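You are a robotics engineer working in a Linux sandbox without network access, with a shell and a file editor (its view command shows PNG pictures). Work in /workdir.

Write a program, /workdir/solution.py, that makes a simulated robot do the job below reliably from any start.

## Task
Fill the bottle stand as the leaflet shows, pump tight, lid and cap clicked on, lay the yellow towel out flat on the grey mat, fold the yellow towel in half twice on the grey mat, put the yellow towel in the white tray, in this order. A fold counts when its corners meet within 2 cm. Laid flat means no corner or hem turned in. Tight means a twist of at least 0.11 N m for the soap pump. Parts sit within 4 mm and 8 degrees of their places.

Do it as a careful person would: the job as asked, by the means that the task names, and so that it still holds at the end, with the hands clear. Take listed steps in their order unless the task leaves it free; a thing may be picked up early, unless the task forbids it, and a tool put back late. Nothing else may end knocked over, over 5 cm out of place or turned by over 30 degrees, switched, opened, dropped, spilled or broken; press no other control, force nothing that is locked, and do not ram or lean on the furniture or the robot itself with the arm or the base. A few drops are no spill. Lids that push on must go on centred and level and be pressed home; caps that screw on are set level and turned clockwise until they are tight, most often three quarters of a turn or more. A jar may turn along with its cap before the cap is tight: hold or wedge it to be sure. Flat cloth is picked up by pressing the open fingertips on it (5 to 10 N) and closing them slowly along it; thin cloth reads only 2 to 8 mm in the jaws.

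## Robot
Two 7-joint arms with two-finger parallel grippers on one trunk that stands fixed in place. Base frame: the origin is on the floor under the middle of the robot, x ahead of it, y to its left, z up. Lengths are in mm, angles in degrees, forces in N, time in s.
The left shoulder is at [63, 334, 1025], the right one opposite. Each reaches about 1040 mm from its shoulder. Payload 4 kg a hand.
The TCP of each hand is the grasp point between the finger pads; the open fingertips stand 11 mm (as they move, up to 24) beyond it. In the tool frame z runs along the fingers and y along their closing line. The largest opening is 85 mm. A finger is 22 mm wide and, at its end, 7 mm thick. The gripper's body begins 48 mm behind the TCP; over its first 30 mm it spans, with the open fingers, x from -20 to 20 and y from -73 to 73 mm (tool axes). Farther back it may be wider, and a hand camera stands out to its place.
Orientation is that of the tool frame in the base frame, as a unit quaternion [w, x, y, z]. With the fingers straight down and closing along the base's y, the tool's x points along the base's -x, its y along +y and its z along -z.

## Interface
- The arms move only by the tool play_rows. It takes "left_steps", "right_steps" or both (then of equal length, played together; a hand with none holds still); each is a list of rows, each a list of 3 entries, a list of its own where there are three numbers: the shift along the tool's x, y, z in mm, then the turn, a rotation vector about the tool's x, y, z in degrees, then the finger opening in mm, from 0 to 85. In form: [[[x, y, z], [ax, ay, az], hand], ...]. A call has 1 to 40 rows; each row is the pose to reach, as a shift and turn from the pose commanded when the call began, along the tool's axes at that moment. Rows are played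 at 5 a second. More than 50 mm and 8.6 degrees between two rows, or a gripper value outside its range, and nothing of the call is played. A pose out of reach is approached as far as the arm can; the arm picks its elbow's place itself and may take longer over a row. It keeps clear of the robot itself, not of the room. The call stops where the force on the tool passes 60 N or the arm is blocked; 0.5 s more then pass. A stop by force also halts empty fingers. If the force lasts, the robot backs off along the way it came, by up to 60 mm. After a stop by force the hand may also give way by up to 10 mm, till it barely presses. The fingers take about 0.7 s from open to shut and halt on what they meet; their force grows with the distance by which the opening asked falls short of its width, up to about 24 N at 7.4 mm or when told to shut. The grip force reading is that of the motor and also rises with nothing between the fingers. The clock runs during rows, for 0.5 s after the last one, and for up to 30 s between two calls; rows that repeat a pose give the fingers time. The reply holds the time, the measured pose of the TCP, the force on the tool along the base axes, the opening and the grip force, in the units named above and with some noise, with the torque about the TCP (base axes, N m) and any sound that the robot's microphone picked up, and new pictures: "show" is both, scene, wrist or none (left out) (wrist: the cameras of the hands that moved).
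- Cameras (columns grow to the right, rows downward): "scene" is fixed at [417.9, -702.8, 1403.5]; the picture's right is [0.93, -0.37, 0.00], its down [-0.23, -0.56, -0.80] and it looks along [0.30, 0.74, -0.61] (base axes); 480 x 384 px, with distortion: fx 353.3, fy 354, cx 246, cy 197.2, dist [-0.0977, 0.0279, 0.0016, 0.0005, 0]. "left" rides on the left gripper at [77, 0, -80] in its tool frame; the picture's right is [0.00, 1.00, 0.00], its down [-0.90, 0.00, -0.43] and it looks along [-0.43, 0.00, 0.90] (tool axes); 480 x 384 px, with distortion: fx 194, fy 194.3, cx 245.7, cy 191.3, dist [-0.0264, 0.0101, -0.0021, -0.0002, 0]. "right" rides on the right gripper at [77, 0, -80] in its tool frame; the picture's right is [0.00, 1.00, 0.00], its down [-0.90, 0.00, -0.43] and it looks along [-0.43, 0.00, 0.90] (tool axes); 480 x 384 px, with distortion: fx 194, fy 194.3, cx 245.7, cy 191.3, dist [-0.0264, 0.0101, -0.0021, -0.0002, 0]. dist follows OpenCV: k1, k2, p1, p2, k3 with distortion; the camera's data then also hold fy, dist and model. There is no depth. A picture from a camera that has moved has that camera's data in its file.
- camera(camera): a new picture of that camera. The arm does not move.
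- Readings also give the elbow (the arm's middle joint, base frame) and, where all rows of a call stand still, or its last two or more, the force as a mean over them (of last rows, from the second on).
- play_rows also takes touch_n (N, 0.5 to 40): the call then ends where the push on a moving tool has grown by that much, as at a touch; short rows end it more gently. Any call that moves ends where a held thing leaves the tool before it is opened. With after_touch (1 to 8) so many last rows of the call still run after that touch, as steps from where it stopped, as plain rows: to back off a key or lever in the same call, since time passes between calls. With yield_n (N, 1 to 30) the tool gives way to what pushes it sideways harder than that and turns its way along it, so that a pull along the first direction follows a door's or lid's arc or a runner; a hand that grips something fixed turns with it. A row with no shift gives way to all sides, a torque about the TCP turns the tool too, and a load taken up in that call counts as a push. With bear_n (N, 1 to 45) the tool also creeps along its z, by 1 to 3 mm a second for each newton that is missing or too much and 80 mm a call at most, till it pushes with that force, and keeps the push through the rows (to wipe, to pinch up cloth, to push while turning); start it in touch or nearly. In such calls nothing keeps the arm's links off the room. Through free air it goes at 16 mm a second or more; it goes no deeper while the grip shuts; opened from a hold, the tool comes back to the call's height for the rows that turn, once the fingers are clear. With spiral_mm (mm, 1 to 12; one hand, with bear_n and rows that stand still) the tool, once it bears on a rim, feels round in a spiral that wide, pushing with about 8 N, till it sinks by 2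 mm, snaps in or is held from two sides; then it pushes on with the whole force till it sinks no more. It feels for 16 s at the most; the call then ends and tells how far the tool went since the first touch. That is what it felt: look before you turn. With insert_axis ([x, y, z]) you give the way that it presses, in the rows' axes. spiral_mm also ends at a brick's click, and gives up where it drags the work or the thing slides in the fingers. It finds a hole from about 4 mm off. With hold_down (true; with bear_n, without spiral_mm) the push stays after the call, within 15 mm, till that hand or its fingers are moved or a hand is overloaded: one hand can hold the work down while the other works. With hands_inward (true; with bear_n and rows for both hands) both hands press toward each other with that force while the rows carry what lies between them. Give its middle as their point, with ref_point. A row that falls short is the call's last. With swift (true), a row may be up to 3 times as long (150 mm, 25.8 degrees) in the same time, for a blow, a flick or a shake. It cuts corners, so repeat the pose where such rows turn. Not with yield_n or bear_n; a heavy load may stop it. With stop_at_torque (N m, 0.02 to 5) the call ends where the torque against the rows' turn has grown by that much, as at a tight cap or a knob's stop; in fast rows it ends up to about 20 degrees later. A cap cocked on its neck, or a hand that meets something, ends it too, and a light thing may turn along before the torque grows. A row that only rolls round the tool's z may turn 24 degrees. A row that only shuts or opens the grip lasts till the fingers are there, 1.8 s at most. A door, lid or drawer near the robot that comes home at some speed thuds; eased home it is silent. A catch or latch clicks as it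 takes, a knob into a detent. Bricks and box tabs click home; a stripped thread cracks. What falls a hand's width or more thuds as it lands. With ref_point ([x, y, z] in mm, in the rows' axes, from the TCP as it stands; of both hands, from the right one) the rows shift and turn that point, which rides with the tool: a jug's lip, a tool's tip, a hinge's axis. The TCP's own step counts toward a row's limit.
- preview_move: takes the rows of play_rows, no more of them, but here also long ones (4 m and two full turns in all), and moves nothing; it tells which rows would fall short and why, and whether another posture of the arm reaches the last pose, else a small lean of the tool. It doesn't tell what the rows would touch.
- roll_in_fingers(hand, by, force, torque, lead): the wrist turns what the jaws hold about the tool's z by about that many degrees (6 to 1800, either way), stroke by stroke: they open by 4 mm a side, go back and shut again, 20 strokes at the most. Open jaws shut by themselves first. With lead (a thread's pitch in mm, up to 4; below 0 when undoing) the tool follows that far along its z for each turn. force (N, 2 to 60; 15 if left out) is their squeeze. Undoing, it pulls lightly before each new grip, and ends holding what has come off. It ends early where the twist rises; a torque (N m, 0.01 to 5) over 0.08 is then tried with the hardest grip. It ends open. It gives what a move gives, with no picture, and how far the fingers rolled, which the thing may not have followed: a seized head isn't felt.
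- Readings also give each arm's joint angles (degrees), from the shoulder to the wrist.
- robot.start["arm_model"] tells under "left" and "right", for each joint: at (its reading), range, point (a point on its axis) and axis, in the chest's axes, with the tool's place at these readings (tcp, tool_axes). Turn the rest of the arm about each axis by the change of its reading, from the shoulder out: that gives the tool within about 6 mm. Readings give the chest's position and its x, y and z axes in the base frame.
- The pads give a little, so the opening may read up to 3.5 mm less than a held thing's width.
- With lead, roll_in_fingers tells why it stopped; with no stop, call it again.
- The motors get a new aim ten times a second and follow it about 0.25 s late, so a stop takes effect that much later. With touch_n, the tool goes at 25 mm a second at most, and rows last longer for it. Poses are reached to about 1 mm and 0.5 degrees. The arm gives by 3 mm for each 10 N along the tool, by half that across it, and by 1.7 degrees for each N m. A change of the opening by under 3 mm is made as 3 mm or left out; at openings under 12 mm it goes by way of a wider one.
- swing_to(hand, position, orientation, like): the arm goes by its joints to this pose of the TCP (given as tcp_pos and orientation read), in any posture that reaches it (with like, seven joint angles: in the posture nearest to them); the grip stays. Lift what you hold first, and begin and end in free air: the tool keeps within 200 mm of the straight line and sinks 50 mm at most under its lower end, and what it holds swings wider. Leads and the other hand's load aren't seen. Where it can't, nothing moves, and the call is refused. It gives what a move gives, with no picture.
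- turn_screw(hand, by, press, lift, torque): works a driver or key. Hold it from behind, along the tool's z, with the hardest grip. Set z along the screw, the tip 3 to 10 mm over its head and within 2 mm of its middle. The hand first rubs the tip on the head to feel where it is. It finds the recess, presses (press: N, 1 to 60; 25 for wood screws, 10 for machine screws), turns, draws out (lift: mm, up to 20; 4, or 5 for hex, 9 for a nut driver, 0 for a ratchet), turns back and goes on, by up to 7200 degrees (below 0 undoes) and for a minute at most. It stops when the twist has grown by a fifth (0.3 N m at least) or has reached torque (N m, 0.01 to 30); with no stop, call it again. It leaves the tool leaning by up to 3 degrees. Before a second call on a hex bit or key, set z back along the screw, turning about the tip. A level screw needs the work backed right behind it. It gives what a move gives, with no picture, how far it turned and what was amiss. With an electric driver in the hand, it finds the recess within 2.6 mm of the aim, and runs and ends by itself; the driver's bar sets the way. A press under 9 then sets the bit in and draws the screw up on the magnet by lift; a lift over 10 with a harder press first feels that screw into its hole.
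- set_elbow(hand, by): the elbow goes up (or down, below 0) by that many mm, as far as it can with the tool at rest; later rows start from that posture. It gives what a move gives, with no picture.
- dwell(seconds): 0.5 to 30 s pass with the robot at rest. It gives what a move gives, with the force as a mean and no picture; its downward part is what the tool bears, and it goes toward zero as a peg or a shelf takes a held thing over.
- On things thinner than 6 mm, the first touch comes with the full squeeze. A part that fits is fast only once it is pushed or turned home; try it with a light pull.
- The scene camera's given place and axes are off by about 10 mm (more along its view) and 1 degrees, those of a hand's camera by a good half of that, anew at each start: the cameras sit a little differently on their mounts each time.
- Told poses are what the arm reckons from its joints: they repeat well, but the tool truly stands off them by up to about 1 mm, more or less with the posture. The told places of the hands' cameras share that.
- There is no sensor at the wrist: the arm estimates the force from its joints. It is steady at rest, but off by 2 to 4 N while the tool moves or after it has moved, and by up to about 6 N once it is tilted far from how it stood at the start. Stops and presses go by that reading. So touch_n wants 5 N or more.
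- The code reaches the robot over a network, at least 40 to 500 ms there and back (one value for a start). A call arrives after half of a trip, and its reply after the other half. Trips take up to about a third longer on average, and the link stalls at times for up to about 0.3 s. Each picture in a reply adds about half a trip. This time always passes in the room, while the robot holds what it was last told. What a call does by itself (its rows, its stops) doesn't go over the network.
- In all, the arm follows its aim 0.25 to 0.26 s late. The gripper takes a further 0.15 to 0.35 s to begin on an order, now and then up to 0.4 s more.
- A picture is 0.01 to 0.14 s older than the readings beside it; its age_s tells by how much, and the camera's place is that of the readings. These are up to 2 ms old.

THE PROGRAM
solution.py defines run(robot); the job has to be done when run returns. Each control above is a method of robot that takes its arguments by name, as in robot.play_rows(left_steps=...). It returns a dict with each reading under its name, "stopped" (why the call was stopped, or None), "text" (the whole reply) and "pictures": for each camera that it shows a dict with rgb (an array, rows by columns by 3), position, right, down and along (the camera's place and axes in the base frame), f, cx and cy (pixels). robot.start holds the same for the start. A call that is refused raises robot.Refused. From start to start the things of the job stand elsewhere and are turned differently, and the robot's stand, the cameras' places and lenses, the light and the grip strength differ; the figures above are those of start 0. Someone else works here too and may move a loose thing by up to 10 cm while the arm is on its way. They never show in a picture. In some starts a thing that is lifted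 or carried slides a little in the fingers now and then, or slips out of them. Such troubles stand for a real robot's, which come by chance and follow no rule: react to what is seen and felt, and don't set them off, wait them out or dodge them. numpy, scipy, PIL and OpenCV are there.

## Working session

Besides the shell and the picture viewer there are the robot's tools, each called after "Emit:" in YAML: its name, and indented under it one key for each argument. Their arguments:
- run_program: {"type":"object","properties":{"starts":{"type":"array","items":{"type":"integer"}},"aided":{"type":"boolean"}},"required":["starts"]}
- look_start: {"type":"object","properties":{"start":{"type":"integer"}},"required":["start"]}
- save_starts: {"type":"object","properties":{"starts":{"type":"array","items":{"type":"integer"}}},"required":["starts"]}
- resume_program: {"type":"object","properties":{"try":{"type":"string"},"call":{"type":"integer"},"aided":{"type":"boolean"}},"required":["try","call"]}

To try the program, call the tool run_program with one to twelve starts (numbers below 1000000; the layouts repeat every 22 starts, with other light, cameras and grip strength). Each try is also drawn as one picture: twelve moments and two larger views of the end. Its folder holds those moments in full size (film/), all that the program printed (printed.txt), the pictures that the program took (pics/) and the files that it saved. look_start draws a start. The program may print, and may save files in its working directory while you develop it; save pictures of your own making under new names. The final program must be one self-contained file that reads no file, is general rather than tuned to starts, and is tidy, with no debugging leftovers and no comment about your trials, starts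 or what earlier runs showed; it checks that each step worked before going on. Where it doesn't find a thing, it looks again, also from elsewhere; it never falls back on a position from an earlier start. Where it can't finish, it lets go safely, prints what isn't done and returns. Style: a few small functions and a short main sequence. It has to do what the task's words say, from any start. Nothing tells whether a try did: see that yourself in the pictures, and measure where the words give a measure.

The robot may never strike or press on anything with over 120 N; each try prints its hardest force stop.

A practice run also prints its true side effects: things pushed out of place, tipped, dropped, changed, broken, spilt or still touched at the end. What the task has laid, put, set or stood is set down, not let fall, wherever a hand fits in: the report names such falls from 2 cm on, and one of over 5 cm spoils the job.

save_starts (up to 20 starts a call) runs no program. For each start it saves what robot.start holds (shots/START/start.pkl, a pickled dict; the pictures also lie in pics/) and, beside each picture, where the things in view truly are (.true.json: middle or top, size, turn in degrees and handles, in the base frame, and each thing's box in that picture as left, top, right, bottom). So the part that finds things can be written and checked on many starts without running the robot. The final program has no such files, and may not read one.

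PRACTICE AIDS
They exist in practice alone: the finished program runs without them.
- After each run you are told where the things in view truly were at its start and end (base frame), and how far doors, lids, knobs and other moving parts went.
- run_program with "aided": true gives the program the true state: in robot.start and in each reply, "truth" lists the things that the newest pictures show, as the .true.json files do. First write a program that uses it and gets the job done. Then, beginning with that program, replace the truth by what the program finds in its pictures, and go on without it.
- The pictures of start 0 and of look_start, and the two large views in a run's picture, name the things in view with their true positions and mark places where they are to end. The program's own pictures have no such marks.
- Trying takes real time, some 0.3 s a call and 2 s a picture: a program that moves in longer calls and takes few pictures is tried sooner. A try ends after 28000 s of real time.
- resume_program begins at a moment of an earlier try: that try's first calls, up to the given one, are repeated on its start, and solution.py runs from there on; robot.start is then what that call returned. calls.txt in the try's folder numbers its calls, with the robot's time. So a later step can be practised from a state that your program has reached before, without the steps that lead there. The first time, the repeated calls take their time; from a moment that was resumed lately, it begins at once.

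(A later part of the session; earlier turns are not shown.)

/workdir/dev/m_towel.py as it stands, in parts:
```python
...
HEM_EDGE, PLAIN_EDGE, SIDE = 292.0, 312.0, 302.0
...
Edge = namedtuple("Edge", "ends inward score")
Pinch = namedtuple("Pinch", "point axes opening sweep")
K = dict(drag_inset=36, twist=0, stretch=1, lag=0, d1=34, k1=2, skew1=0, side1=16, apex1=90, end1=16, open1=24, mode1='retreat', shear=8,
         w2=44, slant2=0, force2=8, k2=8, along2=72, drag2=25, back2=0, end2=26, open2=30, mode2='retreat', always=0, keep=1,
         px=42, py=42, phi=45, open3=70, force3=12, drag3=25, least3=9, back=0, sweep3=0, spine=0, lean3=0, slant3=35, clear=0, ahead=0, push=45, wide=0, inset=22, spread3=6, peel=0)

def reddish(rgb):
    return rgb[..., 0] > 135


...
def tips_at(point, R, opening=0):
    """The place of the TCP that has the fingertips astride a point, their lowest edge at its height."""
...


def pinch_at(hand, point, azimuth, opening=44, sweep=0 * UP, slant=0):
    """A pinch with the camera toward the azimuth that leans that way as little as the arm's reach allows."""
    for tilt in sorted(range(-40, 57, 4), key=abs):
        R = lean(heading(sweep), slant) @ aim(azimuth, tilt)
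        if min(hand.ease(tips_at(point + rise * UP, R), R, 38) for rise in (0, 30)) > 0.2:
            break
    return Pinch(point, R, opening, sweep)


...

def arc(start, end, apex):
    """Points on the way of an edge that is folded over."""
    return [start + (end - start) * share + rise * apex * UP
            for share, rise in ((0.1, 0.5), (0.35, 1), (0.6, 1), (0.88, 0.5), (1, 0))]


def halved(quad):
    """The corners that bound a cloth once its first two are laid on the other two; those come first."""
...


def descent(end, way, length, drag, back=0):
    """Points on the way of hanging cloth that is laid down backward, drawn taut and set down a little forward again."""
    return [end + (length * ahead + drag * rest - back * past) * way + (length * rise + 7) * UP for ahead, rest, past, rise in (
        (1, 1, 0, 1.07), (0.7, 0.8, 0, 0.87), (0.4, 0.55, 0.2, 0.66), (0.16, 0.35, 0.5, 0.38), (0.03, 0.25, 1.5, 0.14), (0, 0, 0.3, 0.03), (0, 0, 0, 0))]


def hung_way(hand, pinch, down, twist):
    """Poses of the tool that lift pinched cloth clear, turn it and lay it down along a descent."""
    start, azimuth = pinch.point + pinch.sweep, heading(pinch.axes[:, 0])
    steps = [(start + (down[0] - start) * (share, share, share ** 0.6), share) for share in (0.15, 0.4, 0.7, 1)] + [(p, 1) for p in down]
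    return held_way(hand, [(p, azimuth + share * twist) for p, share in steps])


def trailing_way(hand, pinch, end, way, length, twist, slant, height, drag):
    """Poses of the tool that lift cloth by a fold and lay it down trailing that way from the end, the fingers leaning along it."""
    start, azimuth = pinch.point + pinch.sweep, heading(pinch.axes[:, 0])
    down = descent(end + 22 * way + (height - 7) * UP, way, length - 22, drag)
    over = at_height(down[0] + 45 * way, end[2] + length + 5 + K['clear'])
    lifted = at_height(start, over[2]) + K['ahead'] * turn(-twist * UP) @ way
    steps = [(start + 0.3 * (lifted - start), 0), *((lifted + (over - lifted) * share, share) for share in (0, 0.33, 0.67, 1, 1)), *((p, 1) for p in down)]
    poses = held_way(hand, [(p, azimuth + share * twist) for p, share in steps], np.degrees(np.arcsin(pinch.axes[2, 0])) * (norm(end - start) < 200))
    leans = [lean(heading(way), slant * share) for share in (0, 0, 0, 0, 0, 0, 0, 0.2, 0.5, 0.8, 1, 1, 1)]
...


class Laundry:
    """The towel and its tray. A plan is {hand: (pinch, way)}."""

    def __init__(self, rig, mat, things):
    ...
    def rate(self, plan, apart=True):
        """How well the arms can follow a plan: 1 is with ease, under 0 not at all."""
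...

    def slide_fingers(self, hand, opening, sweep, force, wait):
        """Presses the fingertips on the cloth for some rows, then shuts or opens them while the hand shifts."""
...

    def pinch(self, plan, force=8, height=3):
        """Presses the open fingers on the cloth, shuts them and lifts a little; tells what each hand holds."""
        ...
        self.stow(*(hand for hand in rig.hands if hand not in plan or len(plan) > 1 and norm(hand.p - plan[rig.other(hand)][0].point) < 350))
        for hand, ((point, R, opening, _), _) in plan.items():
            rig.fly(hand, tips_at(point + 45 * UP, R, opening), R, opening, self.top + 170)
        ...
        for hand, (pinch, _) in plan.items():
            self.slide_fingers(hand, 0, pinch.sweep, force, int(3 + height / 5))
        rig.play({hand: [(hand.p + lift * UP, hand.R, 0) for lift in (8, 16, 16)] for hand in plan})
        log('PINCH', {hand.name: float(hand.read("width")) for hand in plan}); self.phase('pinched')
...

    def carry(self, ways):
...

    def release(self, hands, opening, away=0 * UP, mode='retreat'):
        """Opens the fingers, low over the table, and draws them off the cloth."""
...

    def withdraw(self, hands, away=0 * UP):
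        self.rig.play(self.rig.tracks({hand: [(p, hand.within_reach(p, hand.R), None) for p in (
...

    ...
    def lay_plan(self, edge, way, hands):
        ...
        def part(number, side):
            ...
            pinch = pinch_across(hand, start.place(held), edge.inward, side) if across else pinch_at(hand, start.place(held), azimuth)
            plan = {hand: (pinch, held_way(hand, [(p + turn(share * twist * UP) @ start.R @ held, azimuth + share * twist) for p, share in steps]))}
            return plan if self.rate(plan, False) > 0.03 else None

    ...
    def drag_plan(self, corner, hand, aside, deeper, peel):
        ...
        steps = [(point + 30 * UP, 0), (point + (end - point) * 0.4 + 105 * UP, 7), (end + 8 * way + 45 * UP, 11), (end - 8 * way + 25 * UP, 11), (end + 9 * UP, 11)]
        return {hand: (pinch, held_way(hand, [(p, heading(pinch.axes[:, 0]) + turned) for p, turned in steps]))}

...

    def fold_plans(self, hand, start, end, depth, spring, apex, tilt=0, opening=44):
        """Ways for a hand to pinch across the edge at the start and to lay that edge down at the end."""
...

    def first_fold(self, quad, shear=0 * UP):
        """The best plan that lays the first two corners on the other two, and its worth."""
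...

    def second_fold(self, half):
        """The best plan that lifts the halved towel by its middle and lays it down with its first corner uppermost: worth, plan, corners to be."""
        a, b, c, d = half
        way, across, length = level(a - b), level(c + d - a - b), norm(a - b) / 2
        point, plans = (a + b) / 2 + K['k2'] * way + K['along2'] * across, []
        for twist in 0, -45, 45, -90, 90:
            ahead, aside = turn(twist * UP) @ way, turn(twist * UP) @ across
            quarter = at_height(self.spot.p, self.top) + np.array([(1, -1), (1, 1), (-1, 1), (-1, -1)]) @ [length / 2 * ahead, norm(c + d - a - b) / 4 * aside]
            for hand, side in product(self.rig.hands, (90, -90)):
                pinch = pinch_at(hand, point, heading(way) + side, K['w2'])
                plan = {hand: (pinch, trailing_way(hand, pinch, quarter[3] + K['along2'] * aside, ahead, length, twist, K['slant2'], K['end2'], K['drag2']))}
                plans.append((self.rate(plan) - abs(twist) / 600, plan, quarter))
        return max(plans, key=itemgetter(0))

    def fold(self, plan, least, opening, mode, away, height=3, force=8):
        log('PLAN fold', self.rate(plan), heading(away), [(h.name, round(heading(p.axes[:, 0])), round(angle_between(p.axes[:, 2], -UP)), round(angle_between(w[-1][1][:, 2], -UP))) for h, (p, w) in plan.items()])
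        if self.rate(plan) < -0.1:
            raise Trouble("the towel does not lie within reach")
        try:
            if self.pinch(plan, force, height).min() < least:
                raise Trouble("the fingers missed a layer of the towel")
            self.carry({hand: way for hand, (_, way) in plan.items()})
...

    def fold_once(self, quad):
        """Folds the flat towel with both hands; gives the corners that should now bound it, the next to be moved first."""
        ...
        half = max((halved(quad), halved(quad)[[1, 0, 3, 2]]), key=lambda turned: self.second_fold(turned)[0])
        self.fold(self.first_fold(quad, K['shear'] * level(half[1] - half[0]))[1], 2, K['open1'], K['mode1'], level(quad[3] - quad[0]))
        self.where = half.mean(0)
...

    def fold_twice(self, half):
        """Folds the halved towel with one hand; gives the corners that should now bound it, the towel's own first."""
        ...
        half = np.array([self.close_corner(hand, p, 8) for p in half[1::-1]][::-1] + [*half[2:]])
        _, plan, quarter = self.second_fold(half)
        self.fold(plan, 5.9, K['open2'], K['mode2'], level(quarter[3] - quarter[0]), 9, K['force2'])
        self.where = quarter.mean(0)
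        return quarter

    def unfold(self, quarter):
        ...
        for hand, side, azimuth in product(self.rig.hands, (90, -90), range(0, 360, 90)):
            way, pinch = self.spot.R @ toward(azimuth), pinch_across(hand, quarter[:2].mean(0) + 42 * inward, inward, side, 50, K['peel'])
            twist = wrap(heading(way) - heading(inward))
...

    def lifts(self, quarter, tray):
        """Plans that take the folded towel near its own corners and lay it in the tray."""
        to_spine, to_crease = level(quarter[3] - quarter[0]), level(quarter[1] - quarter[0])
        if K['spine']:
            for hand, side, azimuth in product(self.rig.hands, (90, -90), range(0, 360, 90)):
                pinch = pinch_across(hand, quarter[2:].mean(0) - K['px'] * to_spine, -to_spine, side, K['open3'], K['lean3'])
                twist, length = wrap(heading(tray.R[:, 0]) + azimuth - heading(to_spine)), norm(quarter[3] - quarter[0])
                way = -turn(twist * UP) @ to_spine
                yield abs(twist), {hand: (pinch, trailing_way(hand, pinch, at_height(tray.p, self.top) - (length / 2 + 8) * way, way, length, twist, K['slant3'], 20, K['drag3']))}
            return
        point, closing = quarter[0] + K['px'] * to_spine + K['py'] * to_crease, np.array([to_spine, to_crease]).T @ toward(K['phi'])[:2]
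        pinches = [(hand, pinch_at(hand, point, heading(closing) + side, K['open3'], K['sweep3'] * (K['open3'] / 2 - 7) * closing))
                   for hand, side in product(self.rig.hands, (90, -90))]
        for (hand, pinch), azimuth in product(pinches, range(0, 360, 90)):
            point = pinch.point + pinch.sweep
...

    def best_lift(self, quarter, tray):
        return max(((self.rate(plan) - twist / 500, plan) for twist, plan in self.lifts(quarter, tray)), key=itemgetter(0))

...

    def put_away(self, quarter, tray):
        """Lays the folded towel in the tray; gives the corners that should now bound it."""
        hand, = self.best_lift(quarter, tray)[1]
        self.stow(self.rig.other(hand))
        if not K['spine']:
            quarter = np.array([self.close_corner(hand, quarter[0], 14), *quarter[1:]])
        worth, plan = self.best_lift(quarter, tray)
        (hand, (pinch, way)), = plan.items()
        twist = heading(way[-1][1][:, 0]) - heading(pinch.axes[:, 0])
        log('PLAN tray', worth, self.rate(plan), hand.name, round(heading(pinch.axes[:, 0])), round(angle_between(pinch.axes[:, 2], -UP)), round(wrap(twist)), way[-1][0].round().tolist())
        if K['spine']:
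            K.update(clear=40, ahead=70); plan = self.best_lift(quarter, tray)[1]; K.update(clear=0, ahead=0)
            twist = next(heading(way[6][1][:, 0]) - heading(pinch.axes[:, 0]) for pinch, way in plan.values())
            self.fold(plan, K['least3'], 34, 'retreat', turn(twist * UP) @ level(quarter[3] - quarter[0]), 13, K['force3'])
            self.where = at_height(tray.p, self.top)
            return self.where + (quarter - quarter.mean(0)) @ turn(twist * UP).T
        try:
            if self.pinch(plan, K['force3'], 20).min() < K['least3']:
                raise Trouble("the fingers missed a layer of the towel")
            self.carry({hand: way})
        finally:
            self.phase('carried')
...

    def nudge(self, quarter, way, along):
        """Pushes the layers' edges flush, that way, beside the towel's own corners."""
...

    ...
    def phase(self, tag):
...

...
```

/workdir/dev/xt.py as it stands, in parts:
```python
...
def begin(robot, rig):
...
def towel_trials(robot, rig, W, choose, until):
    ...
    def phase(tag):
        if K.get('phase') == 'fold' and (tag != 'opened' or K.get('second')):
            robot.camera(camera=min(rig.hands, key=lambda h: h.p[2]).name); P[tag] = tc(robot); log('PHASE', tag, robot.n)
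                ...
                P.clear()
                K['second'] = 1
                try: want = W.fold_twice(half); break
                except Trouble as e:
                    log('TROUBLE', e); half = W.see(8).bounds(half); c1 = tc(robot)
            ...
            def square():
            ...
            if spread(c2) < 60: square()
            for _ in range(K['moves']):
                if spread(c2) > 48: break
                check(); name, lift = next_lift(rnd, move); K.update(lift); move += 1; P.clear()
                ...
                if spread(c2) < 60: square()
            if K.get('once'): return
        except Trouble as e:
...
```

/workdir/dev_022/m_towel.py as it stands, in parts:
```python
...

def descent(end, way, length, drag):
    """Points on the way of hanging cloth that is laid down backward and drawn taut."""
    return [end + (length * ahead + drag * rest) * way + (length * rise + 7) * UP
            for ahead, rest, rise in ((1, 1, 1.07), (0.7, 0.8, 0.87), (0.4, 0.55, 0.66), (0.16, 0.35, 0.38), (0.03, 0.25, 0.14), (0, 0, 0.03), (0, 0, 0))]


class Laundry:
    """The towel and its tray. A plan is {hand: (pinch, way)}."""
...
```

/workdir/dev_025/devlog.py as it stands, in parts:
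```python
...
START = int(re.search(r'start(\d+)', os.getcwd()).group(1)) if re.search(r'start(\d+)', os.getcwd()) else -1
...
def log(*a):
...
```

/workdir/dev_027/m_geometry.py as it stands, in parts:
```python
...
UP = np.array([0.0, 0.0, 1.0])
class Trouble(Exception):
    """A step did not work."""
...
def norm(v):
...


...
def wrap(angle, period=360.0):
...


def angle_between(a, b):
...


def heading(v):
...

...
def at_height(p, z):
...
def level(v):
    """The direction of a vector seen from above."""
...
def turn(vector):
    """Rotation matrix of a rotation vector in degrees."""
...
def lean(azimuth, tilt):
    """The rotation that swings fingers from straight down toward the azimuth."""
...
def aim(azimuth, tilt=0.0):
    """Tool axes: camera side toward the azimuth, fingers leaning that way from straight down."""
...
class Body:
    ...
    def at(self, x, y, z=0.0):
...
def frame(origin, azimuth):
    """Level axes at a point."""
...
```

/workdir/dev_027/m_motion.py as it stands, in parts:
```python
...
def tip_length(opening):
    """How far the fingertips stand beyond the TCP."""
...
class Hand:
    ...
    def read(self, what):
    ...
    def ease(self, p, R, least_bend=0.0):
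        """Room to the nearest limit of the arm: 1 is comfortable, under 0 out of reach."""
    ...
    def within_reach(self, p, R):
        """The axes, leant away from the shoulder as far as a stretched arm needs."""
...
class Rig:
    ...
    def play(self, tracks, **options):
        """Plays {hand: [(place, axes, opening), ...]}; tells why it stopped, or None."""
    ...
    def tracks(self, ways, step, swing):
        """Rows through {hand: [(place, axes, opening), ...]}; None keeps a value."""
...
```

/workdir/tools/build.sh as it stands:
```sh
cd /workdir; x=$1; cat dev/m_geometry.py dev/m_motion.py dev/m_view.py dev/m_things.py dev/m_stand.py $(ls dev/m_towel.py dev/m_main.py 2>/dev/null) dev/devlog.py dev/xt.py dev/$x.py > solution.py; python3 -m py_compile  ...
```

```bash
cd /workdir; for r in 025 026 027; do echo == $r; python3 tools/fa.py $r F3 | grep -E "^(C|D)" | cut -c1-150; done; for r in 022 023 024; do echo == $r;  python3 tools/fa.py $r F2 | cut -c1-110; done; cat dev/x14.py
```

```text
== 025
C000 10:364 w17.6 MISS [37, 37] [[-24,-6],[-37,7],[-21,27]] d [[4,-9],[0,-14],[-8,-10]] z [5,12,8,23] off [63,309] top 43 [145,158,143,164]
C000 18:164 w17.6  [27, 26] [[5,-15],[3,-13],[5,12]] d [[0,2],[0,1],[-2,2]] z [3,9,14,19] off [-7,-7] top 35 [146,163,144,152]
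C010 13:356 w21.3  [40, 79] [[15,14],[29,28],[19,31]] d [[14,34],[13,40],[11,36]] z [2,3,3,10] off [-12,-14] top 36 [159,165,152,162]
C101 10:133 w17.6  [33, 29] [[12,0],[21,-10],[-4,14]] d [[-2,2],[-13,0],[-8,-3]] z [3,12,17,20] off [0,11] top 37 [161,148,156,145]
C110 8:150 w20.4  [21, 23] [[-2,2],[10,-16],[-5,-13]] d [[3,1],[1,-2],[9,1]] z [4,10,19,20] off [-9,-20] top 42 [145,155,147,159]
== 026
C01 21:115 w15.6  [37, 87] [[16,-6],[36,-7],[32,-7]] d [[45,32],[48,31],[48,32]] z [4,3,5,11] off [-4,-13] top 33 [138,145,151,129]
D01 5:149 w13.7  [21, 95] [[8,1],[19,10],[6,9]] d [[49,-23],[42,-29],[86,15]] z [3,6,2,3] off [-24,16] top 50 [154,158,153,106]
== 027
C0 21:106 w16.0  [47, 41] [[20,-9],[37,-21],[31,-36]] d [[1,5],[-1,5],[6,18]] z [4,6,4,14] off [-4,6] top 32 [146,144,145,151]
C0 25:117 w15.7  [37, 46] [[34,-15],[12,-14],[14,-16]] d [[0,-17],[0,-13],[10,-8]] z [3,3,12,23] off [11,-5] top 39 [136,134,139,144]
C1 21:147 w16.8  [37, 34] [[18,-2],[33,-18],[31,-15]] d [[0,10],[0,12],[3,12]] z [3,9,7,18] off [-9,10] top 30 [152,136,127,132]
C1 35:117 w18.4  [32, 49] [[10,1],[12,2],[-11,24]] d [[6,33],[7,37],[1,24]] z [3,3,10,3] off [-10,-6] top 38 [137,133,143,145]
C1 8:135 w16.8  [31, 30] [[28,-9],[31,-7],[30,-8]] d [[-1,3],[-1,3],[-1,4]] z [3,6,16,22] off [-3,-5] top 33 [145,151,145,152]
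D0 10:116 w13.2  [23, 113] [[13,2],[17,6],[-5,14]] d [[-16,-26],[44,63],[43,55]] z [2,9,3,17] off [-22,14] top 42 [162,147,158,131]
D0 21:122 w16.4  [41, 37] [[21,-4],[36,-16],[37,-18]] d [[-3,2],[-3,-2],[-6,3]] z [4,10,8,20] off [1,-6] top 31 [159,171,144,142]
D0 25:134 w17.6  [46, 71] [[34,-32],[12,-27],[24,-24]] d [[37,39],[40,26],[38,30]] z [3,3,9,18] off [1,4] top 34 [171,172,182,168]
D0 32:118 w14.4  [46, 71] [[44,-14],[19,-5],[20,-3]] d [[26,1],[34,12],[42,16]] z [2,3,6,8] off [8,-2] top 42 [111,137,143,130]
D1 16:134 w11.9  [26, 129] [[15,-8],[25,-10],[9,7]] d [[66,13],[75,93],[74,78]] z [3,14,3,9] off [-17,3] top 46 [133,110,144,127]
D1 54:118 w18.2  [48, 60] [[46,-16],[29,-20],[29,-23]] d [[11,-4],[10,-3],[12,4]] z [3,4,13,22] off [8,-7] top 35 [144,133,149,143]
D1 8:152 w17.6  [30, 33] [[27,-6],[30,-4],[29,-4]] d [[1,19],[0,19],[1,20]] z [3,3,13,19] off [8,8] top 31 [156,157,147,154]
== 022
A 0:126 w8.6 S 21 pre [[10,-4,14],[0,-7,9]] res [[11,-1,9],[14,-8,21],[-4,4,27]] base [3,0] seen [[9,10],[1,-1
A 14:109 w6.1 S 15 pre [[1,0,12],[8,1,9]] res [[2,1,6],[12,-10,13],[0,-9,18]] base [-6,2] seen [[7,-5],[-18,-1
A 16:127 w6.3 S 18 pre [[5,-4,14],[10,9,7]] res [[5,-3,11],[14,-13,11],[-3,-12,23]] base [-5,3] seen [[8,-1],[
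A 2:127 w10.8 S 21 pre [[-1,-2,16],[13,14,12]] res [[0,2,7],[4,5,18],[-12,-9,21]] base [4,-1] seen [[5,2],[0,-
A 7:136 w8.1 S 15 pre [[1,7,12],[9,1,13]] res [[2,9,6],[8,6,13],[-7,8,18]] base [4,-2] seen [[1,1],[-4,-146],[
B 13:91 w6.5 S 10 pre [[8,-1,14],[15,12,10]] res [[9,1,7],[3,9,15],[-1,0,25]] base [0,-1] seen [[-2,8],[-2,-14
B 3:108 w6.6 S 18 pre [[5,-4,14],[7,-2,13]] res [[6,-2,10],[7,-9,22],[-9,0,28]] base [1,-1] seen [[-11,12],[5,
B 5:124 w6.8 S 27 pre [[0,0,13],[0,1,7]] res [[1,4,6],[0,4,19],[-25,11,20]] base [2,-1] seen [[-1,15],[-1,-146
B 8:109 w6.0 S 13 pre [[2,2,13],[8,4,10]] res [[3,2,7],[5,-4,14],[-8,-6,20]] base [-2,2] seen [[-2,0],[-10,-15
== 023
== 024

V1 = dict(A=dict(shear=8, skew1=3), B=dict(shear=11, skew1=5))
V2 = dict(A=dict(end2=22, open2=30, mode2='retreat', lean2=9, force2=12, along2=72, k2=-8, apex2=100),
          B=dict(end2=24, open2=44, mode2='up', lean2=14, force2=8, along2=72, k2=-12, apex2=100),
          C=dict(end2=22, open2=30, mode2='retreat', lean2=14, force2=12, along2=62, k2=-8, apex2=128))
LIFTS = dict(c=(42, 42, 45, 70), C=(50, 50, 45, 85), k=(36, 36, 45, 58), f=(48, 28, 0, 70), F=(58, 40, 0, 85))
TOWELS = (0, 8, 3, 14, 16, 5, 21, 2, 7, 13, 18, 10, 1, 4, 6, 9, 11, 12, 15, 17, 19, 20, 27, 40)
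def choose(r, trial):
    k = TOWELS.index(START) + trial; a, b = 'AB'[k % 2], 'ABC'[k % 3]
    return {**V1[a], **V2[b], 'v1': a, 'v2': b, 'moves': 4, 'peel': (0, -8)[k // 2 % 2]}
def next_lift(r, move):
    k = TOWELS.index(START); name = 'cfCkF'[(k + move) % 5]; back, sweep, hard = r.randint(2, size=3)
    return f'{name}{back}{sweep}{hard}', dict(zip(('px', 'py', 'phi', 'open3'), LIFTS[name]), back=14 * back, sweep3=int(sweep), force3=(9, 18)[hard], spread3=(6, 14)[hard])

def job(robot, rig):
    mat, B = begin(robot, rig)
    towel_trials(robot, rig, Laundry(rig, mat, [B.stand]), choose, 760)
```

```bash
cd /workdir; cp -r dev dev_028
grep -n "def lean" -B1 -A22 dev/m_geometry.py; grep -n "def aim" -A6 dev/m_geometry.py; grep -n "^def look" -A24 dev/m_view.py; diff dev_027/xt.py dev/xt.py
```

```text
79-
80:def lean(azimuth, tilt):
81-    """The rotation that swings fingers from straight down toward the azimuth."""
82-    return turn(-tilt * toward(azimuth + 90))
83-
84-
85-def aim(azimuth, tilt=0.0):
86-    """Tool axes: camera side toward the azimuth, fingers leaning that way from straight down."""
87-    return lean(azimuth, tilt) @ turn(azimuth * UP) @ np.diag([1.0, -1.0, -1.0])
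88-
89-
90-def blend(first, second, share):
91-    return first @ turn(turn_of(first.T @ second) * share)
92-
93-
94-def chain(corners, count):
95-    """Points spread along each leg of a broken line."""
96-    corners = np.asarray(corners, float)
97-    return np.concatenate([np.linspace(a, b, count) for a, b in zip(corners[:-1], corners[1:])])
98-
99-
100-def block(xs, ys, zs):
101-    """The corners of a box."""
102-    return np.array(list(product(xs, ys, zs)), float)
85:def aim(azimuth, tilt=0.0):
86-    """Tool axes: camera side toward the azimuth, fingers leaning that way from straight down."""
87-    return lean(azimuth, tilt) @ turn(azimuth * UP) @ np.diag([1.0, -1.0, -1.0])
88-
89-
90-def blend(first, second, share):
91-    return first @ turn(turn_of(first.T @ second) * share)
184:def look(hand, target, azimuth, aside, above, floor):
185-    """A view of the target that looks toward the azimuth from that far aside and above."""
186-    p, R = sight(hand, target, target - aside * toward(azimuth) + above * UP, floor)
187-    with suppress(OutOfReach):
188-        hand.rig.fly(hand, p, R, 85, floor + 20)
189-    return photograph(hand)
83c83
<             k = int(L(c1[fix[1]])[0] > L(c1[fix[0]])[0]); order = [fix[k], mov[k], mov[1 - k], fix[1 - k]]
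---
>             k = int(L(c1[fix[1]])[0] > L(c1[fix[0]])[0]); order = [mov[1 - k], fix[1 - k], fix[k], mov[k]]
85c85
<                  quad=quarter.round().tolist(), order_=[int(k) for k in order], top=robot.T['yellow towel']['top_z'], pics=corner_views(quarter, False))
---
>                  quad=quarter.round().tolist(), order_=[int(k) for k in order], top=robot.T['yellow towel']['top_z'], pics=[])
86a87,98
>             def square():
>                 nonlocal quarter, c2
>                 name, kn = next_nudge(move); K.update(kn)
>                 for axis in 'xy':
>                     to_spine, to_crease = level(quarter[3] + quarter[2] - quarter[0] - quarter[1]), level(quarter[1] + quarter[2] - quarter[0] - quarter[3])
>                     before = stack(c2[order], quarter)(c2[order]); s0 = spread(c2); L0 = stack(c2[order], quarter)
>                     if axis == 'y': K['push'] = 32
>                     W.nudge(quarter, *((to_spine, to_crease) if axis == 'x' else (to_crease, to_spine)))
>                     quarter = W.see(14, 280).bounds(quarter); c2 = tc(robot)
>                     dump('F3', L0, order, dict(after=c2), v='n' + axis + name, ok=True, spread=[s0, spread(c2)], before=before.tolist(), off=(L0(c2[order])[0] - before[0])[:2].tolist(), there=there,
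>                          top=robot.T['yellow towel']['top_z'], size=norm(quarter - np.roll(quarter, 1, 0)).round().tolist(), quad=quarter.round().tolist(), order_=[int(k) for k in order])
>             if spread(c2) < 60: square()
88c100
<                 if spread(c2) > 42: break
---
>                 if spread(c2) > 48: break
98c110
<                      pics=corner_views(quarter, True) if there else [])
---
>                      pics=[])
99a112
>                 if spread(c2) < 60: square()
```

```bash
cd /workdir; python3 - <<'E'
import re
s=open('dev/m_towel.py').read()
def cut(s,a,b,new):
    i=s.index(a); j=s.index(b,i); return s[:i]+new+s[j:]
s=s.replace('"point axes opening sweep")','"point axes opening sweep thick")')
s=cut(s,"K = dict(","\n\ndef reddish","""K = dict(drag_inset=36, stretch=1, d1=34, k1=2, skew1=0, side1=16, apex1=90, end1=16, open1=24, shear=8, step=6, most=30,
         d2=36, w2=52, thick2=8.5, slant2=40, k2=-4, along2=72, apex2=100, end2=22, open2=28,
         d3=58, w3=85, thick3=16.5, along3=70, drag3=10, least3=9, push=45, wide=0, inset=22, peel=0)
""")
s=cut(s,"def pinch_at(","def arc(",'''def slant_for(opening, thick):
    """The slant that has the outer finger on the mat while the inner one is on cloth so thick."""
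    return min(K['most'], np.degrees(np.arcsin(thick / (opening + 7))))


def pinch_at(hand, point, azimuth, opening=44, sweep=0 * UP, thick=0):
    """A pinch with the camera toward the azimuth that leans that way as little as the arm's reach allows."""
    for tilt in sorted(range(-40, 57, 4), key=abs):
        R = lean(heading(sweep), slant_for(opening, thick)) @ aim(azimuth, tilt)
        if min(hand.ease(tips_at(point + rise * UP, R), R, 38) for rise in (0, 30)) > 0.2:
            break
    return Pinch(point, R, opening, sweep, thick)


def pinch_across(hand, point, inward, side, opening=44, thick=0):
    """A pinch in which the inner finger pins the cloth at the point while the outer one sweeps its edge up against it."""
    return pinch_at(hand, point - opening / 2 * inward, heading(inward) + side, opening, opening / 2 * inward, thick)


def held_way(hand, steps):
    """Poses of the tool that take pinched cloth through points, each with about the given axes."""
    return [(tips_at(point, R), R) for point, R in ((point, hand.within_reach(point + 30 * UP, axes)) for point, axes in steps)]


''')
s=s.replace("def descent(end, way, length, drag, back=0):","def descent(end, way, length, drag):")
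s=cut(s,'    """Points on the way of hanging cloth','def hung_way','''    """Points on the way of hanging cloth that is laid down backward and drawn taut."""
    return [end + (length * ahead + drag * rest) * way + (length * rise + 7) * UP for ahead, rest, rise in (
        (1, 1, 1.07), (0.7, 0.8, 0.87), (0.4, 0.55, 0.66), (0.16, 0.35, 0.38), (0.03, 0.25, 0.14), (0, 0, 0.03), (0, 0, 0))]


''')
s=s.replace("return held_way(hand, [(p, azimuth + share * twist) for p, share in steps])\n\n\ndef trailing","return held_way(hand, [(p, aim(azimuth + share * twist)) for p, share in steps])\n\n\ndef trailing")
s=cut(s,"def trailing_way","class Laundry","")
s=cut(s,"    def slide_fingers","    def pinch(",'''    def slide_fingers(self, hand, pinch, start, end):
        """Rows that shut or open the fingers from one width to another about the inner one, the outer one keeping down on the mat."""
        inner = np.sign(pinch.sweep @ pinch.axes[:, 1])

        def tip(R, width):
            return inner * width / 2 * R[:, 1] + bool(pinch.thick) * tip_length(width) * R[:, 2]

        steps = int(abs(end - start) / K['step'] + 1) if pinch.thick else 4 if inner else 1
        widths = np.linspace(start, end, steps + 1)[1:] if pinch.thick or not inner else start * np.array([0.78, 0.56, 0.34, 0])
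        slants = [slant_for(width, pinch.thick) - np.degrees(np.arcsin(inner * hand.R[2, 1])) for width in widths]
        axes = [lean(heading(inner * hand.R[:, 1]), np.clip(slant, -8 * k, 8 * k)) @ hand.R for k, slant in enumerate(slants, 1)]
        rows = [(hand.p + tip(hand.R, start) - tip(R, width), R, width * (width > max(12, pinch.thick))) for R, width in zip(axes, widths)]
        return rows + rows[-1:] * (3 if inner else 1)

''')
s=s.replace("for hand, ((point, R, opening, _), _) in plan.items()","for hand, ((point, R, opening, *_), _) in plan.items()")
s=s.replace("            self.slide_fingers(hand, 0, pinch.sweep, force, int(3 + height / 5))\n",
"""            rows = [(hand.p, hand.R, pinch.opening)] * int(3 + height / 5) + self.slide_fingers(hand, pinch, pinch.opening, pinch.thick)
            rig.play({hand: rows}, bear_n=force, insert_axis=(-UP @ hand.R).tolist())
            log('SHUT', (hand.p + tip_length(hand.read("width")) * hand.R[:, 2])[2] - self.top, np.degrees(np.arcsin(hand.R[2, 1])), hand.read("width"))
""")
s=cut(s,"    def release(","    def withdraw",'''    def release(self, plan, opening, away=0 * UP):
        """Opens the fingers, low over the table, and draws them off the cloth; raised hands first go back."""
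        if min(hand.p[2] for hand in plan) > self.top + 70:
            self.rig.play(self.rig.tracks({hand: [(*way[0], None), (at_height(way[0][0], self.top + 60), None, None)] for hand, (_, way) in plan.items()}, 28.0, 7.0))
        self.phase('carried')
        self.rig.play({hand: [(hand.p + abs(hand.R[2, 1]) * opening / 2 * UP, hand.R, opening)] * 5 for hand in plan})
        self.phase('opened')
        self.withdraw(plan, away)

''')
s=s.replace("turn(share * twist * UP) @ start.R @ held, azimuth + share * twist)","turn(share * twist * UP) @ start.R @ held, aim(azimuth + share * twist))")
s=s.replace("[(p, heading(pinch.axes[:, 0]) + turned) for p, turned in steps]","[(p, aim(heading(pinch.axes[:, 0]) + turned)) for p, turned in steps]")
s=cut(s,"    def fold_plans","    def first_fold",'''    def fold_plans(self, hand, start, end, depth, spring, apex, opening=44, thick=0, slant=0):
        """Ways for a hand to pinch across the edge at the start and to lay that edge down at the end, the fingers turning with it."""
        way, first = level(end - start), slant_for(thick, thick)
        for side in 90, -90:
            pinch = pinch_across(hand, start + depth * way, way, side, opening, thick)
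            axes = [lean(heading(way), first - share * (first + slant)) @ aim(heading(way) + side, np.degrees(np.arcsin(pinch.axes[2, 0]))) for share in (0, 0.25, 0.6, 0.9, 1)]
            yield pinch, held_way(hand, zip(arc(start + depth * way, end - spring * way, apex), axes))

''')
s=cut(s,"    def second_fold","    def fold_once",'''    def second_fold(self, half):
        """The best plan that lays the first corner of the halved towel on the second, and its worth, the way to the tray counted."""
        a, b, c, d = half
        inset, onward = K['along2'] * level(c + d - a - b), self.best_lift(halved(half[[0, 3, 2, 1]]), self.tray)[0]
        plans = [{hand: part} for hand in self.rig.hands for part in self.fold_plans(
            hand, a + inset, b + inset + K['end2'] * UP, K['d2'], K['d2'] - K['k2'], K['apex2'], K['w2'], K['thick2'], K['slant2'])]
        return max(((self.rate(plan) + min(onward, 0.3), plan) for plan in plans), key=itemgetter(0))

    def fold(self, plan, least, opening, height=3):
        pinch = next(iter(plan.values()))[0]
        log('PLAN fold', self.rate(plan), heading(pinch.sweep), [(h.name, round(heading(p.axes[:, 0])), round(angle_between(p.axes[:, 2], -UP)), round(angle_between(w[-1][1][:, 2], -UP))) for h, (p, w) in plan.items()])
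        if self.rate(plan) < -0.1:
            raise Trouble("the towel does not lie within reach")
        try:
            if self.pinch(plan, 8, height).min() < least:
                raise Trouble("the fingers missed a layer of the towel")
            self.carry({hand: way for hand, (_, way) in plan.items()})
        finally:
            self.release(plan, opening, level(pinch.sweep) * (norm(next(iter(plan)).p - pinch.point) > 100))

''')
s=s.replace("[1], 2, K['open1'], K['mode1'], level(quad[3] - quad[0]))","[1], 2, K['open1'])")
s=cut(s,"        _, plan, quarter = self.second_fold(half)","        self.where = quarter","""        self.fold(self.second_fold(half)[1], K['least2'], K['open2'], 6)
        quarter = halved(half[[0, 3, 2, 1]])
""")
s=s.replace("d2=36,","least2=5.5, d2=36,")
s=s.replace("inward, side, 50, K['peel'])","inward, side, 50)")
s=cut(s,"    def lifts","    def best_lift",'''    def lifts(self, quarter, tray):
        """Plans that take the folded towel by the edge where its ends meet and lay it in the tray, each with its twist."""
        inward, length = level(quarter[3] + quarter[2] - quarter[1] - quarter[0]), SIDE / 2 - K['d3']
        point = quarter[0] + K['d3'] * inward + K['along3'] * level(quarter[1] - quarter[0])
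        for hand, side, azimuth in product(self.rig.hands, (90, -90), range(0, 360, 90)):
            pinch, twist = pinch_across(hand, point, inward, side, K['w3'], K['thick3']), wrap(heading(tray.R[:, 0]) + azimuth - heading(inward))
            end = at_height(tray.p, self.top + 7) + turn(twist * UP) @ (point - 7 * inward - quarter.mean(0))
            down = descent(end, turn(twist * UP) @ inward, length, K['drag3'])
            lifted, over = (at_height(p, self.top + length + 75) for p in (point + 0.6 * length * inward, down[0]))
            steps = [(point + 10 * inward + 55 * UP, 0), *((lifted + (over - lifted) * s, s) for s in (0, 0.25, 0.5, 0.75, 1, 1, 1)), *((p, 1) for p in down)]
            axes = lean(heading(inward), slant_for(K['thick3'], K['thick3'])) @ aim(heading(inward) + side)
            yield twist, {hand: (pinch, held_way(hand, [(p, turn(share * twist * UP) @ axes) for p, share in steps]))}

''')
s=s.replace("return max(((self.rate(plan) - twist / 500, plan) for twist, plan in self.lifts(quarter, tray)), key=itemgetter(0))","return max(((self.rate(plan) - abs(twist) / 700, plan, twist) for twist, plan in self.lifts(quarter, tray)), key=itemgetter(0))")
s=cut(s,"    def put_away","    def nudge",'''    def put_away(self, quarter, tray):
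        """Lays the folded towel in the tray; gives the corners that should now bound it."""
        worth, plan, twist = self.best_lift(quarter, tray)
        (hand, (pinch, way)), = plan.items()
        log('PLAN tray', worth, self.rate(plan), hand.name, round(heading(pinch.axes[:, 0])), round(angle_between(pinch.axes[:, 2], -UP)), round(twist), way[-1][0].round().tolist())
        if self.rate(plan) < -0.1:
            raise Trouble("the towel does not lie within reach")
        try:
            if self.pinch(plan, 8, 10).min() < K['least3']:
                raise Trouble("the fingers missed a layer of the towel")
            self.carry({hand: way})
        except Trouble:
            self.release(plan, pinch.opening)
            raise
        self.phase('carried')
        self.rig.play({hand: self.slide_fingers(hand, pinch, pinch.thick, K['d3'] + 12)})
        self.withdraw(plan)
        self.where = at_height(tray.p, self.top)
        return self.where + (quarter - quarter.mean(0)) @ turn(twist * UP).T

''')
open('dev/m_towel.py','w').write(s)
x=open('dev/xt.py').read()
x=x.replace("order = [mov[1 - k], fix[1 - k], fix[k], mov[k]]","order = [fix[k], mov[k], mov[1 - k], fix[1 - k]]")
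x=x.replace("                if spread(c2) < 60: square()\n            if K.get('once')","            if K.get('once')")
x=x.replace("if K.get('phase') == 'fold' and (tag != 'opened' or K.get('second')):","if K.get('phase') == 'fold' and K.get('second'):")
x=x.replace("            for _ in range(K['moves']):\n","            K['second'] = 1\n            for _ in range(K['moves']):\n")
open('dev/xt.py','w').write(x)
open('dev/x18.py','w').write('''
V2 = dict(A=dict(d2=36, slant2=40, k2=-4), B=dict(d2=42, slant2=40, k2=-4), C=dict(d2=38, slant2=15, k2=-8))
LIFTS = dict(P=dict(d3=58, w3=85, along3=70, thick3=16.5), Q=dict(d3=46, w3=70, along3=55, thick3=16.5), R=dict(d3=58, w3=85, along3=45, thick3=19))
TOWELS = (3, 10, 13, 18, 21, 5, 8, 16, 25, 32, 35, 54)
def choose(r, trial):
    k = TOWELS.index(START) + trial; b = 'ABC'[k % 3]
    return {**V2[b], 'v1': 'A', 'v2': b, 'moves': 3, 'once': 1}
def next_lift(r, move):
    name = 'PQR'[(TOWELS.index(START) // 3 + move) % 3]
    return name, LIFTS[name]
def next_nudge(move):
    return 'A', dict(wide=0, inset=22, push=38)

def job(robot, rig):
    mat, B = begin(robot, rig)
    towel_trials(robot, rig, Laundry(rig, mat, [B.stand]), choose, 340)
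''')
E
sh tools/build.sh x18; cat tools/plantest.py
```

```text
1887 solution.py
import sys,time,types; sys.path.insert(0,'/workdir/tools')
from ortho import *
ns['log']=lambda *a: print('   ',*a) if a[0][:4]=='PLAN' else None; globals().update(ns)
class Stop(Exception): pass
def setup(n):
    s,T=shot(n); rig=Rig(types.SimpleNamespace(start=s))
    mat=frame(T['grey mat']['top'],T['grey mat']['yaw']+90)
    things=make_things(); stand,soap,jar,gargle,cap,lid,pump,holder=things
    stand.p=at_height(mat.at(45,323),740); stand.R=mat.R
    for t,o in ((soap,(0,65,6)),(jar,(0,-2.5,6)),(gargle,(0,-69,6)),(cap,(0,-69,74)),(pump,(0,65,95))): t.p=stand.place(np.array(o,float)); t.R=mat.R
    Laundry.find_tray=lambda s: None; W=Laundry(rig,mat,[stand,soap,jar,gargle,cap,pump]); W.walls.p=W.tray.p=at_height(T['white tray']['top'],740); W.walls.R=W.tray.R=turn(T['white tray']['yaw']*UP)
    return W,T
def stop(plan): raise Stop
if __name__=='__main__':
  for n in (0,18,5):
    W,T=setup(n); print('START',n,W.tray.p,T['white tray']['yaw'])
    quad=np.array([W.spot.at(a*146,b*156,3) for a,b in ((-1,-1),(1,-1),(1,1),(-1,1))])
    W.pinch=lambda plan,*a: np.array([19.]); W.release=W.withdraw=W.slide_fingers=lambda *a: None; W.rig.play=lambda *a,**k: None
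    W.carry=lambda ways: print('      ',[(h.name,w[-1][0].round().tolist(),round(angle_between(w[-1][1][:,2],-UP))) for h,w in ways.items()])
    W.close_corner=lambda h,c,z=3: c; W.stow=lambda *a: None
    K.update(slant2=46,end2=16); t0=time.time(); half=W.fold_once(quad); qu=W.fold_twice(half); print('    %.1f s'%(time.time()-t0), qu[:,:2].round().tolist())

    K.update(spine=1, px=40, open3=50, lean3=0, slant3=42); q2=W.put_away(qu,W.tray); print(q2[:,:2].round().tolist())
    W.put_away(q2,frame(W.mat.at(-20,-20),heading(W.mat.R[:,0]))); K['spine']=0
    W.rig.fly=lambda h,p,*a: print('   fly',p); W.rig.feel=lambda *a: 0; W.rig.follow=W.rig.go=lambda *a,**k: None; ns['log']=lambda *a: print('   ',*a)
    for q in qu,q2:
        W.cloth=types.SimpleNamespace(ring=chain([*q,q[0]],50))
        for K['wide'] in 0,50: W.nudge(q,level(q[3]-q[0]),level(q[1]-q[0]))
    ns['log']=lambda *a: print('   ',*a) if a[0][:4]=='PLAN' else None
```

```bash
cd /workdir; python3 - <<'E'
s=open('tools/plantest.py').read()
i=s.index("    W.pinch=lambda")
s=s[:i]+'''    def pinch(plan,*a):
        for h,(p,w) in plan.items():
            h.p,h.R=tips_at(p.point,p.axes,p.opening),p.axes
            if p.thick and n==0:
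                for q,R,g in W.slide_fingers(h,p,p.opening,p.thick)[:-2]:
                    c=np.sign(p.sweep@p.axes[:,1])*R[:,1]; ww=g or p.thick; I=q+tip_length(ww)*R[:,2]+ww/2*c
                    print('        w',round(g),'I',I.round(1),'heel',(I-(ww+7)*c).round(1))
            h.p,h.R=w[-1]
        return np.array([19.])
    W.pinch=pinch; W.release=W.withdraw=lambda *a: None; W.rig.play=lambda *a,**k: None
    W.carry=lambda ways: print('      ',[(h.name,w[-1][0].round().tolist(),round(angle_between(w[-1][1][:,2],-UP))) for h,w in ways.items()])
    W.close_corner=lambda h,c,z=3: c; W.stow=lambda *a: None
    t0=time.time(); half=W.fold_once(quad); qu=W.fold_twice(half); print('    %.1f s'%(time.time()-t0), qu[:,:2].round().tolist())
    q2=W.put_away(qu,W.tray); print(q2[:,:2].round().tolist())
    W.put_away(q2,frame(W.mat.at(-20,-20),heading(W.mat.R[:,0])))
'''
open('tools/plantest.py','w').write(s)
E
python3 tools/plantest.py
```

```text
START 0 [ 632. -280.  740.] -87.0
    PLAN fold 0.336 -1.5693548047489851 [('left', 88, 0, 8), ('right', 88, 0, 16)]
       [('left', [811.0, 212.0, 787.0], 8), ('right', [808.0, -62.0, 787.0], 16)]
    PLAN fold 0.23287431190818253 -90.0 [('left', 0, 8, 42)]
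        w 47 I [773.9 200.5 754.5] heel [773.9 253.3 746. ]
        w 41 I [773.9 200.5 754.5] heel [773.9 247.8 746. ]
        w 36 I [773.9 200.5 754.5] heel [773.9 242.3 746. ]
        w 30 I [773.9 200.5 754.5] heel [773.9 236.7 746. ]
        w 25 I [773.9 200.5 754.5] heel [773.9 231.1 746. ]
        w 19 I [773.9 200.5 754.5] heel [773.9 225.4 746. ]
        w 14 I [773.9 200.5 754.5] heel [773.9 219.6 746. ]
        w 0 I [773.9 200.5 754.5] heel [773.9 213.9 746.7]
        w 0 I [773.9 200.5 754.5] heel [773.9 213.9 746.7]
       [('left', [767.0, -43.0, 793.0], 42)]
    4.7 s [[846.0, -76.0], [700.0, -76.0], [700.0, 80.0], [846.0, 80.0]]
    PLAN tray 0.27571428571428575 0.28 right -1 13 3 [637.0, -319.0, 779.0]
        w 79 I [784.8 -18.7 763.5] heel [ 784.8 -103.4  747. ]
        w 74 I [784.8 -18.7 763.5] heel [784.8 -97.6 747. ]
        w 68 I [784.8 -18.7 763.5] heel [784.8 -91.8 747. ]
        w 62 I [784.8 -18.7 763.5] heel [784.8 -85.9 747. ]
        w 56 I [784.8 -18.7 763.5] heel [784.8 -80.  747. ]
        w 51 I [784.8 -18.7 763.5] heel [784.8 -74.1 747. ]
        w 45 I [784.8 -18.7 763.5] heel [784.8 -68.1 747. ]
        w 39 I [784.8 -18.7 763.5] heel [784.8 -62.  747. ]
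        w 34 I [784.8 -18.7 763.5] heel [784.8 -55.8 747. ]
        w 28 I [784.8 -18.7 763.5] heel [784.8 -49.5 747. ]
        w 22 I [784.8 -18.7 763.5] heel [784.8 -44.  748.9]
        w 0 I [784.8 -18.7 763.5] heel [784.8 -39.1 751.7]
        w 0 I [784.8 -18.7 763.5] heel [784.8 -39.1 751.7]
       [('right', [637.0, -319.0, 779.0], 30)]
[[709.0, -354.0], [563.0, -362.0], [555.0, -206.0], [701.0, -198.0]]
    PLAN tray -0.23095819657708871 -0.22667248229137443 right 3 10 -3 [698.0, 31.0, 779.0]Traceback (most recent call last):
  File "/workdir/tools/plantest.py", line 32, in <module>
    W.put_away(q2,frame(W.mat.at(-20,-20),heading(W.mat.R[:,0])))
    ~~~~~~~~~~^^^^^^^^^^^^^^^^^^^^^^^^^^^^^^^^^^^^^^^^^^^^^^^^^^^
  File "sol", line 1666, in put_away
Trouble: the towel does not lie within reach
```

```bash
cd /workdir; sed -i "s/LIFTS = .*/LIFTS = dict(P=dict(d3=58, w3=72, along3=70, thick3=16.5), Q=dict(d3=46, w3=60, along3=55, thick3=16.5), R=dict(d3=60, w3=74, along3=45, thick3=19))/; s/^V2 = .*/V2 = dict(A=dict(d2=36, w2=50, slant2=40, k2=-4), B=dict(d2=42, w2=56, slant2=40, k2=-4), C=dict(d2=38, w2=52, slant2=15, k2=-8))/" dev/x18.py; sed -i "s/d3=58, w3=85/d3=58, w3=72/" dev/m_towel.py; sh tools/build.sh x18; python3 tools/plantest.py | grep -v "  w "
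```

```text
1887 solution.py
START 0 [ 632. -280.  740.] -87.0
    PLAN fold 0.336 -1.5693548047489851 [('left', 88, 0, 8), ('right', 88, 0, 16)]
       [('left', [811.0, 212.0, 787.0], 8), ('right', [808.0, -62.0, 787.0], 16)]
    PLAN fold 0.23287431190818253 -90.0 [('left', 0, 8, 42)]
       [('left', [767.0, -43.0, 793.0], 42)]
    5.5 s [[846.0, -76.0], [700.0, -76.0], [700.0, 80.0], [846.0, 80.0]]
    PLAN tray 0.27571428571428575 0.28 right -2 14 3 [637.0, -319.0, 779.0]
       [('right', [637.0, -319.0, 779.0], 30)]
[[709.0, -354.0], [563.0, -362.0], [555.0, -206.0], [701.0, -198.0]]
    PLAN tray 0.06001967837355538 0.06430539265926967 right 3 12 -3 [698.0, 31.0, 779.0]
       [('right', [698.0, 31.0, 779.0], 30)]
START 18 [ 182. -719.  740.] -138.0
    PLAN fold 0.0328336127720667 -133.53119928561418 [('left', -44, 12, 31), ('right', -44, 0, 0)]
       [('left', [316.0, -492.0, 788.0], 31), ('right', [500.0, -682.0, 787.0], 0)]
    PLAN fold -2.269924639711337 -44.99999999999999 [('right', 42, 22, 38)]Traceback (most recent call last):
  File "/workdir/tools/plantest.py", line 30, in <module>
    t0=time.time(); half=W.fold_once(quad); qu=W.fold_twice(half); print('    %.1f s'%(time.time()-t0), qu[:,:2].round().tolist())
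                                               ~~~~~~~~~~~~^^^^^^
  File "sol", line 1611, in fold_twice
  File "sol", line 1588, in fold
Trouble: the towel does not lie within reach
```

```bash
cd /workdir; python3 - <<'E'
s=open('dev/m_towel.py').read()
def cut(s,a,b,new):
    i=s.index(a); j=s.index(b,i); return s[:i]+new+s[j:]
s=cut(s,"        plans = [{hand: part} for hand in self.rig.hands for part in self.fold_plans(","    def fold(self",'''        plans = [(slant, {hand: part}) for hand, slant in product(self.rig.hands, (K['slant2'], K['slant2'] / 2, 0)) for part in self.fold_plans(
            hand, a + inset, b + inset + K['end2'] * UP, K['d2'], K['d2'] - K['k2'] - slant / 8, K['apex2'], K['w2'], K['thick2'], slant)]
        return max(((min(self.rate(plan), 0.15) + slant / 400 + min(onward, 0.3), plan) for slant, plan in plans), key=itemgetter(0))

''')
s=s.replace("k2=-4","k2=-9")
open('dev/m_towel.py','w').write(s)
E
sed -i "s/k2=-[48]/k2=-9/g" dev/x18.py; sh tools/build.sh x18; python3 tools/plantest.py | grep -v "  w "
```

```text
1887 solution.py
START 0 [ 632. -280.  740.] -87.0
    PLAN fold 0.336 -1.5693548047489851 [('left', 88, 0, 8), ('right', 88, 0, 16)]
       [('left', [811.0, 212.0, 787.0], 8), ('right', [808.0, -62.0, 787.0], 16)]
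    PLAN fold 0.23287431190818253 -90.0 [('left', 0, 8, 42)]
       [('left', [767.0, -43.0, 793.0], 42)]
    6.1 s [[846.0, -76.0], [700.0, -76.0], [700.0, 80.0], [846.0, 80.0]]
    PLAN tray 0.27571428571428575 0.28 right -2 14 3 [637.0, -319.0, 779.0]
       [('right', [637.0, -319.0, 779.0], 30)]
[[709.0, -354.0], [563.0, -362.0], [555.0, -206.0], [701.0, -198.0]]
    PLAN tray 0.06001967837355538 0.06430539265926967 right 3 12 -3 [698.0, 31.0, 779.0]
       [('right', [698.0, 31.0, 779.0], 30)]
START 18 [ 182. -719.  740.] -138.0
    PLAN fold 0.0328336127720667 -133.53119928561418 [('left', -44, 12, 31), ('right', -44, 0, 0)]
       [('left', [316.0, -492.0, 788.0], 31), ('right', [500.0, -682.0, 787.0], 0)]
    PLAN fold -0.8976846023157198 -44.99999999999999 [('right', -147, 56, 57)]Traceback (most recent call last):
  File "/workdir/tools/plantest.py", line 30, in <module>
    t0=time.time(); half=W.fold_once(quad); qu=W.fold_twice(half); print('    %.1f s'%(time.time()-t0), qu[:,:2].round().tolist())
                                               ~~~~~~~~~~~~^^^^^^
  File "sol", line 1611, in fold_twice
  File "sol", line 1588, in fold
Trouble: the towel does not lie within reach
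```

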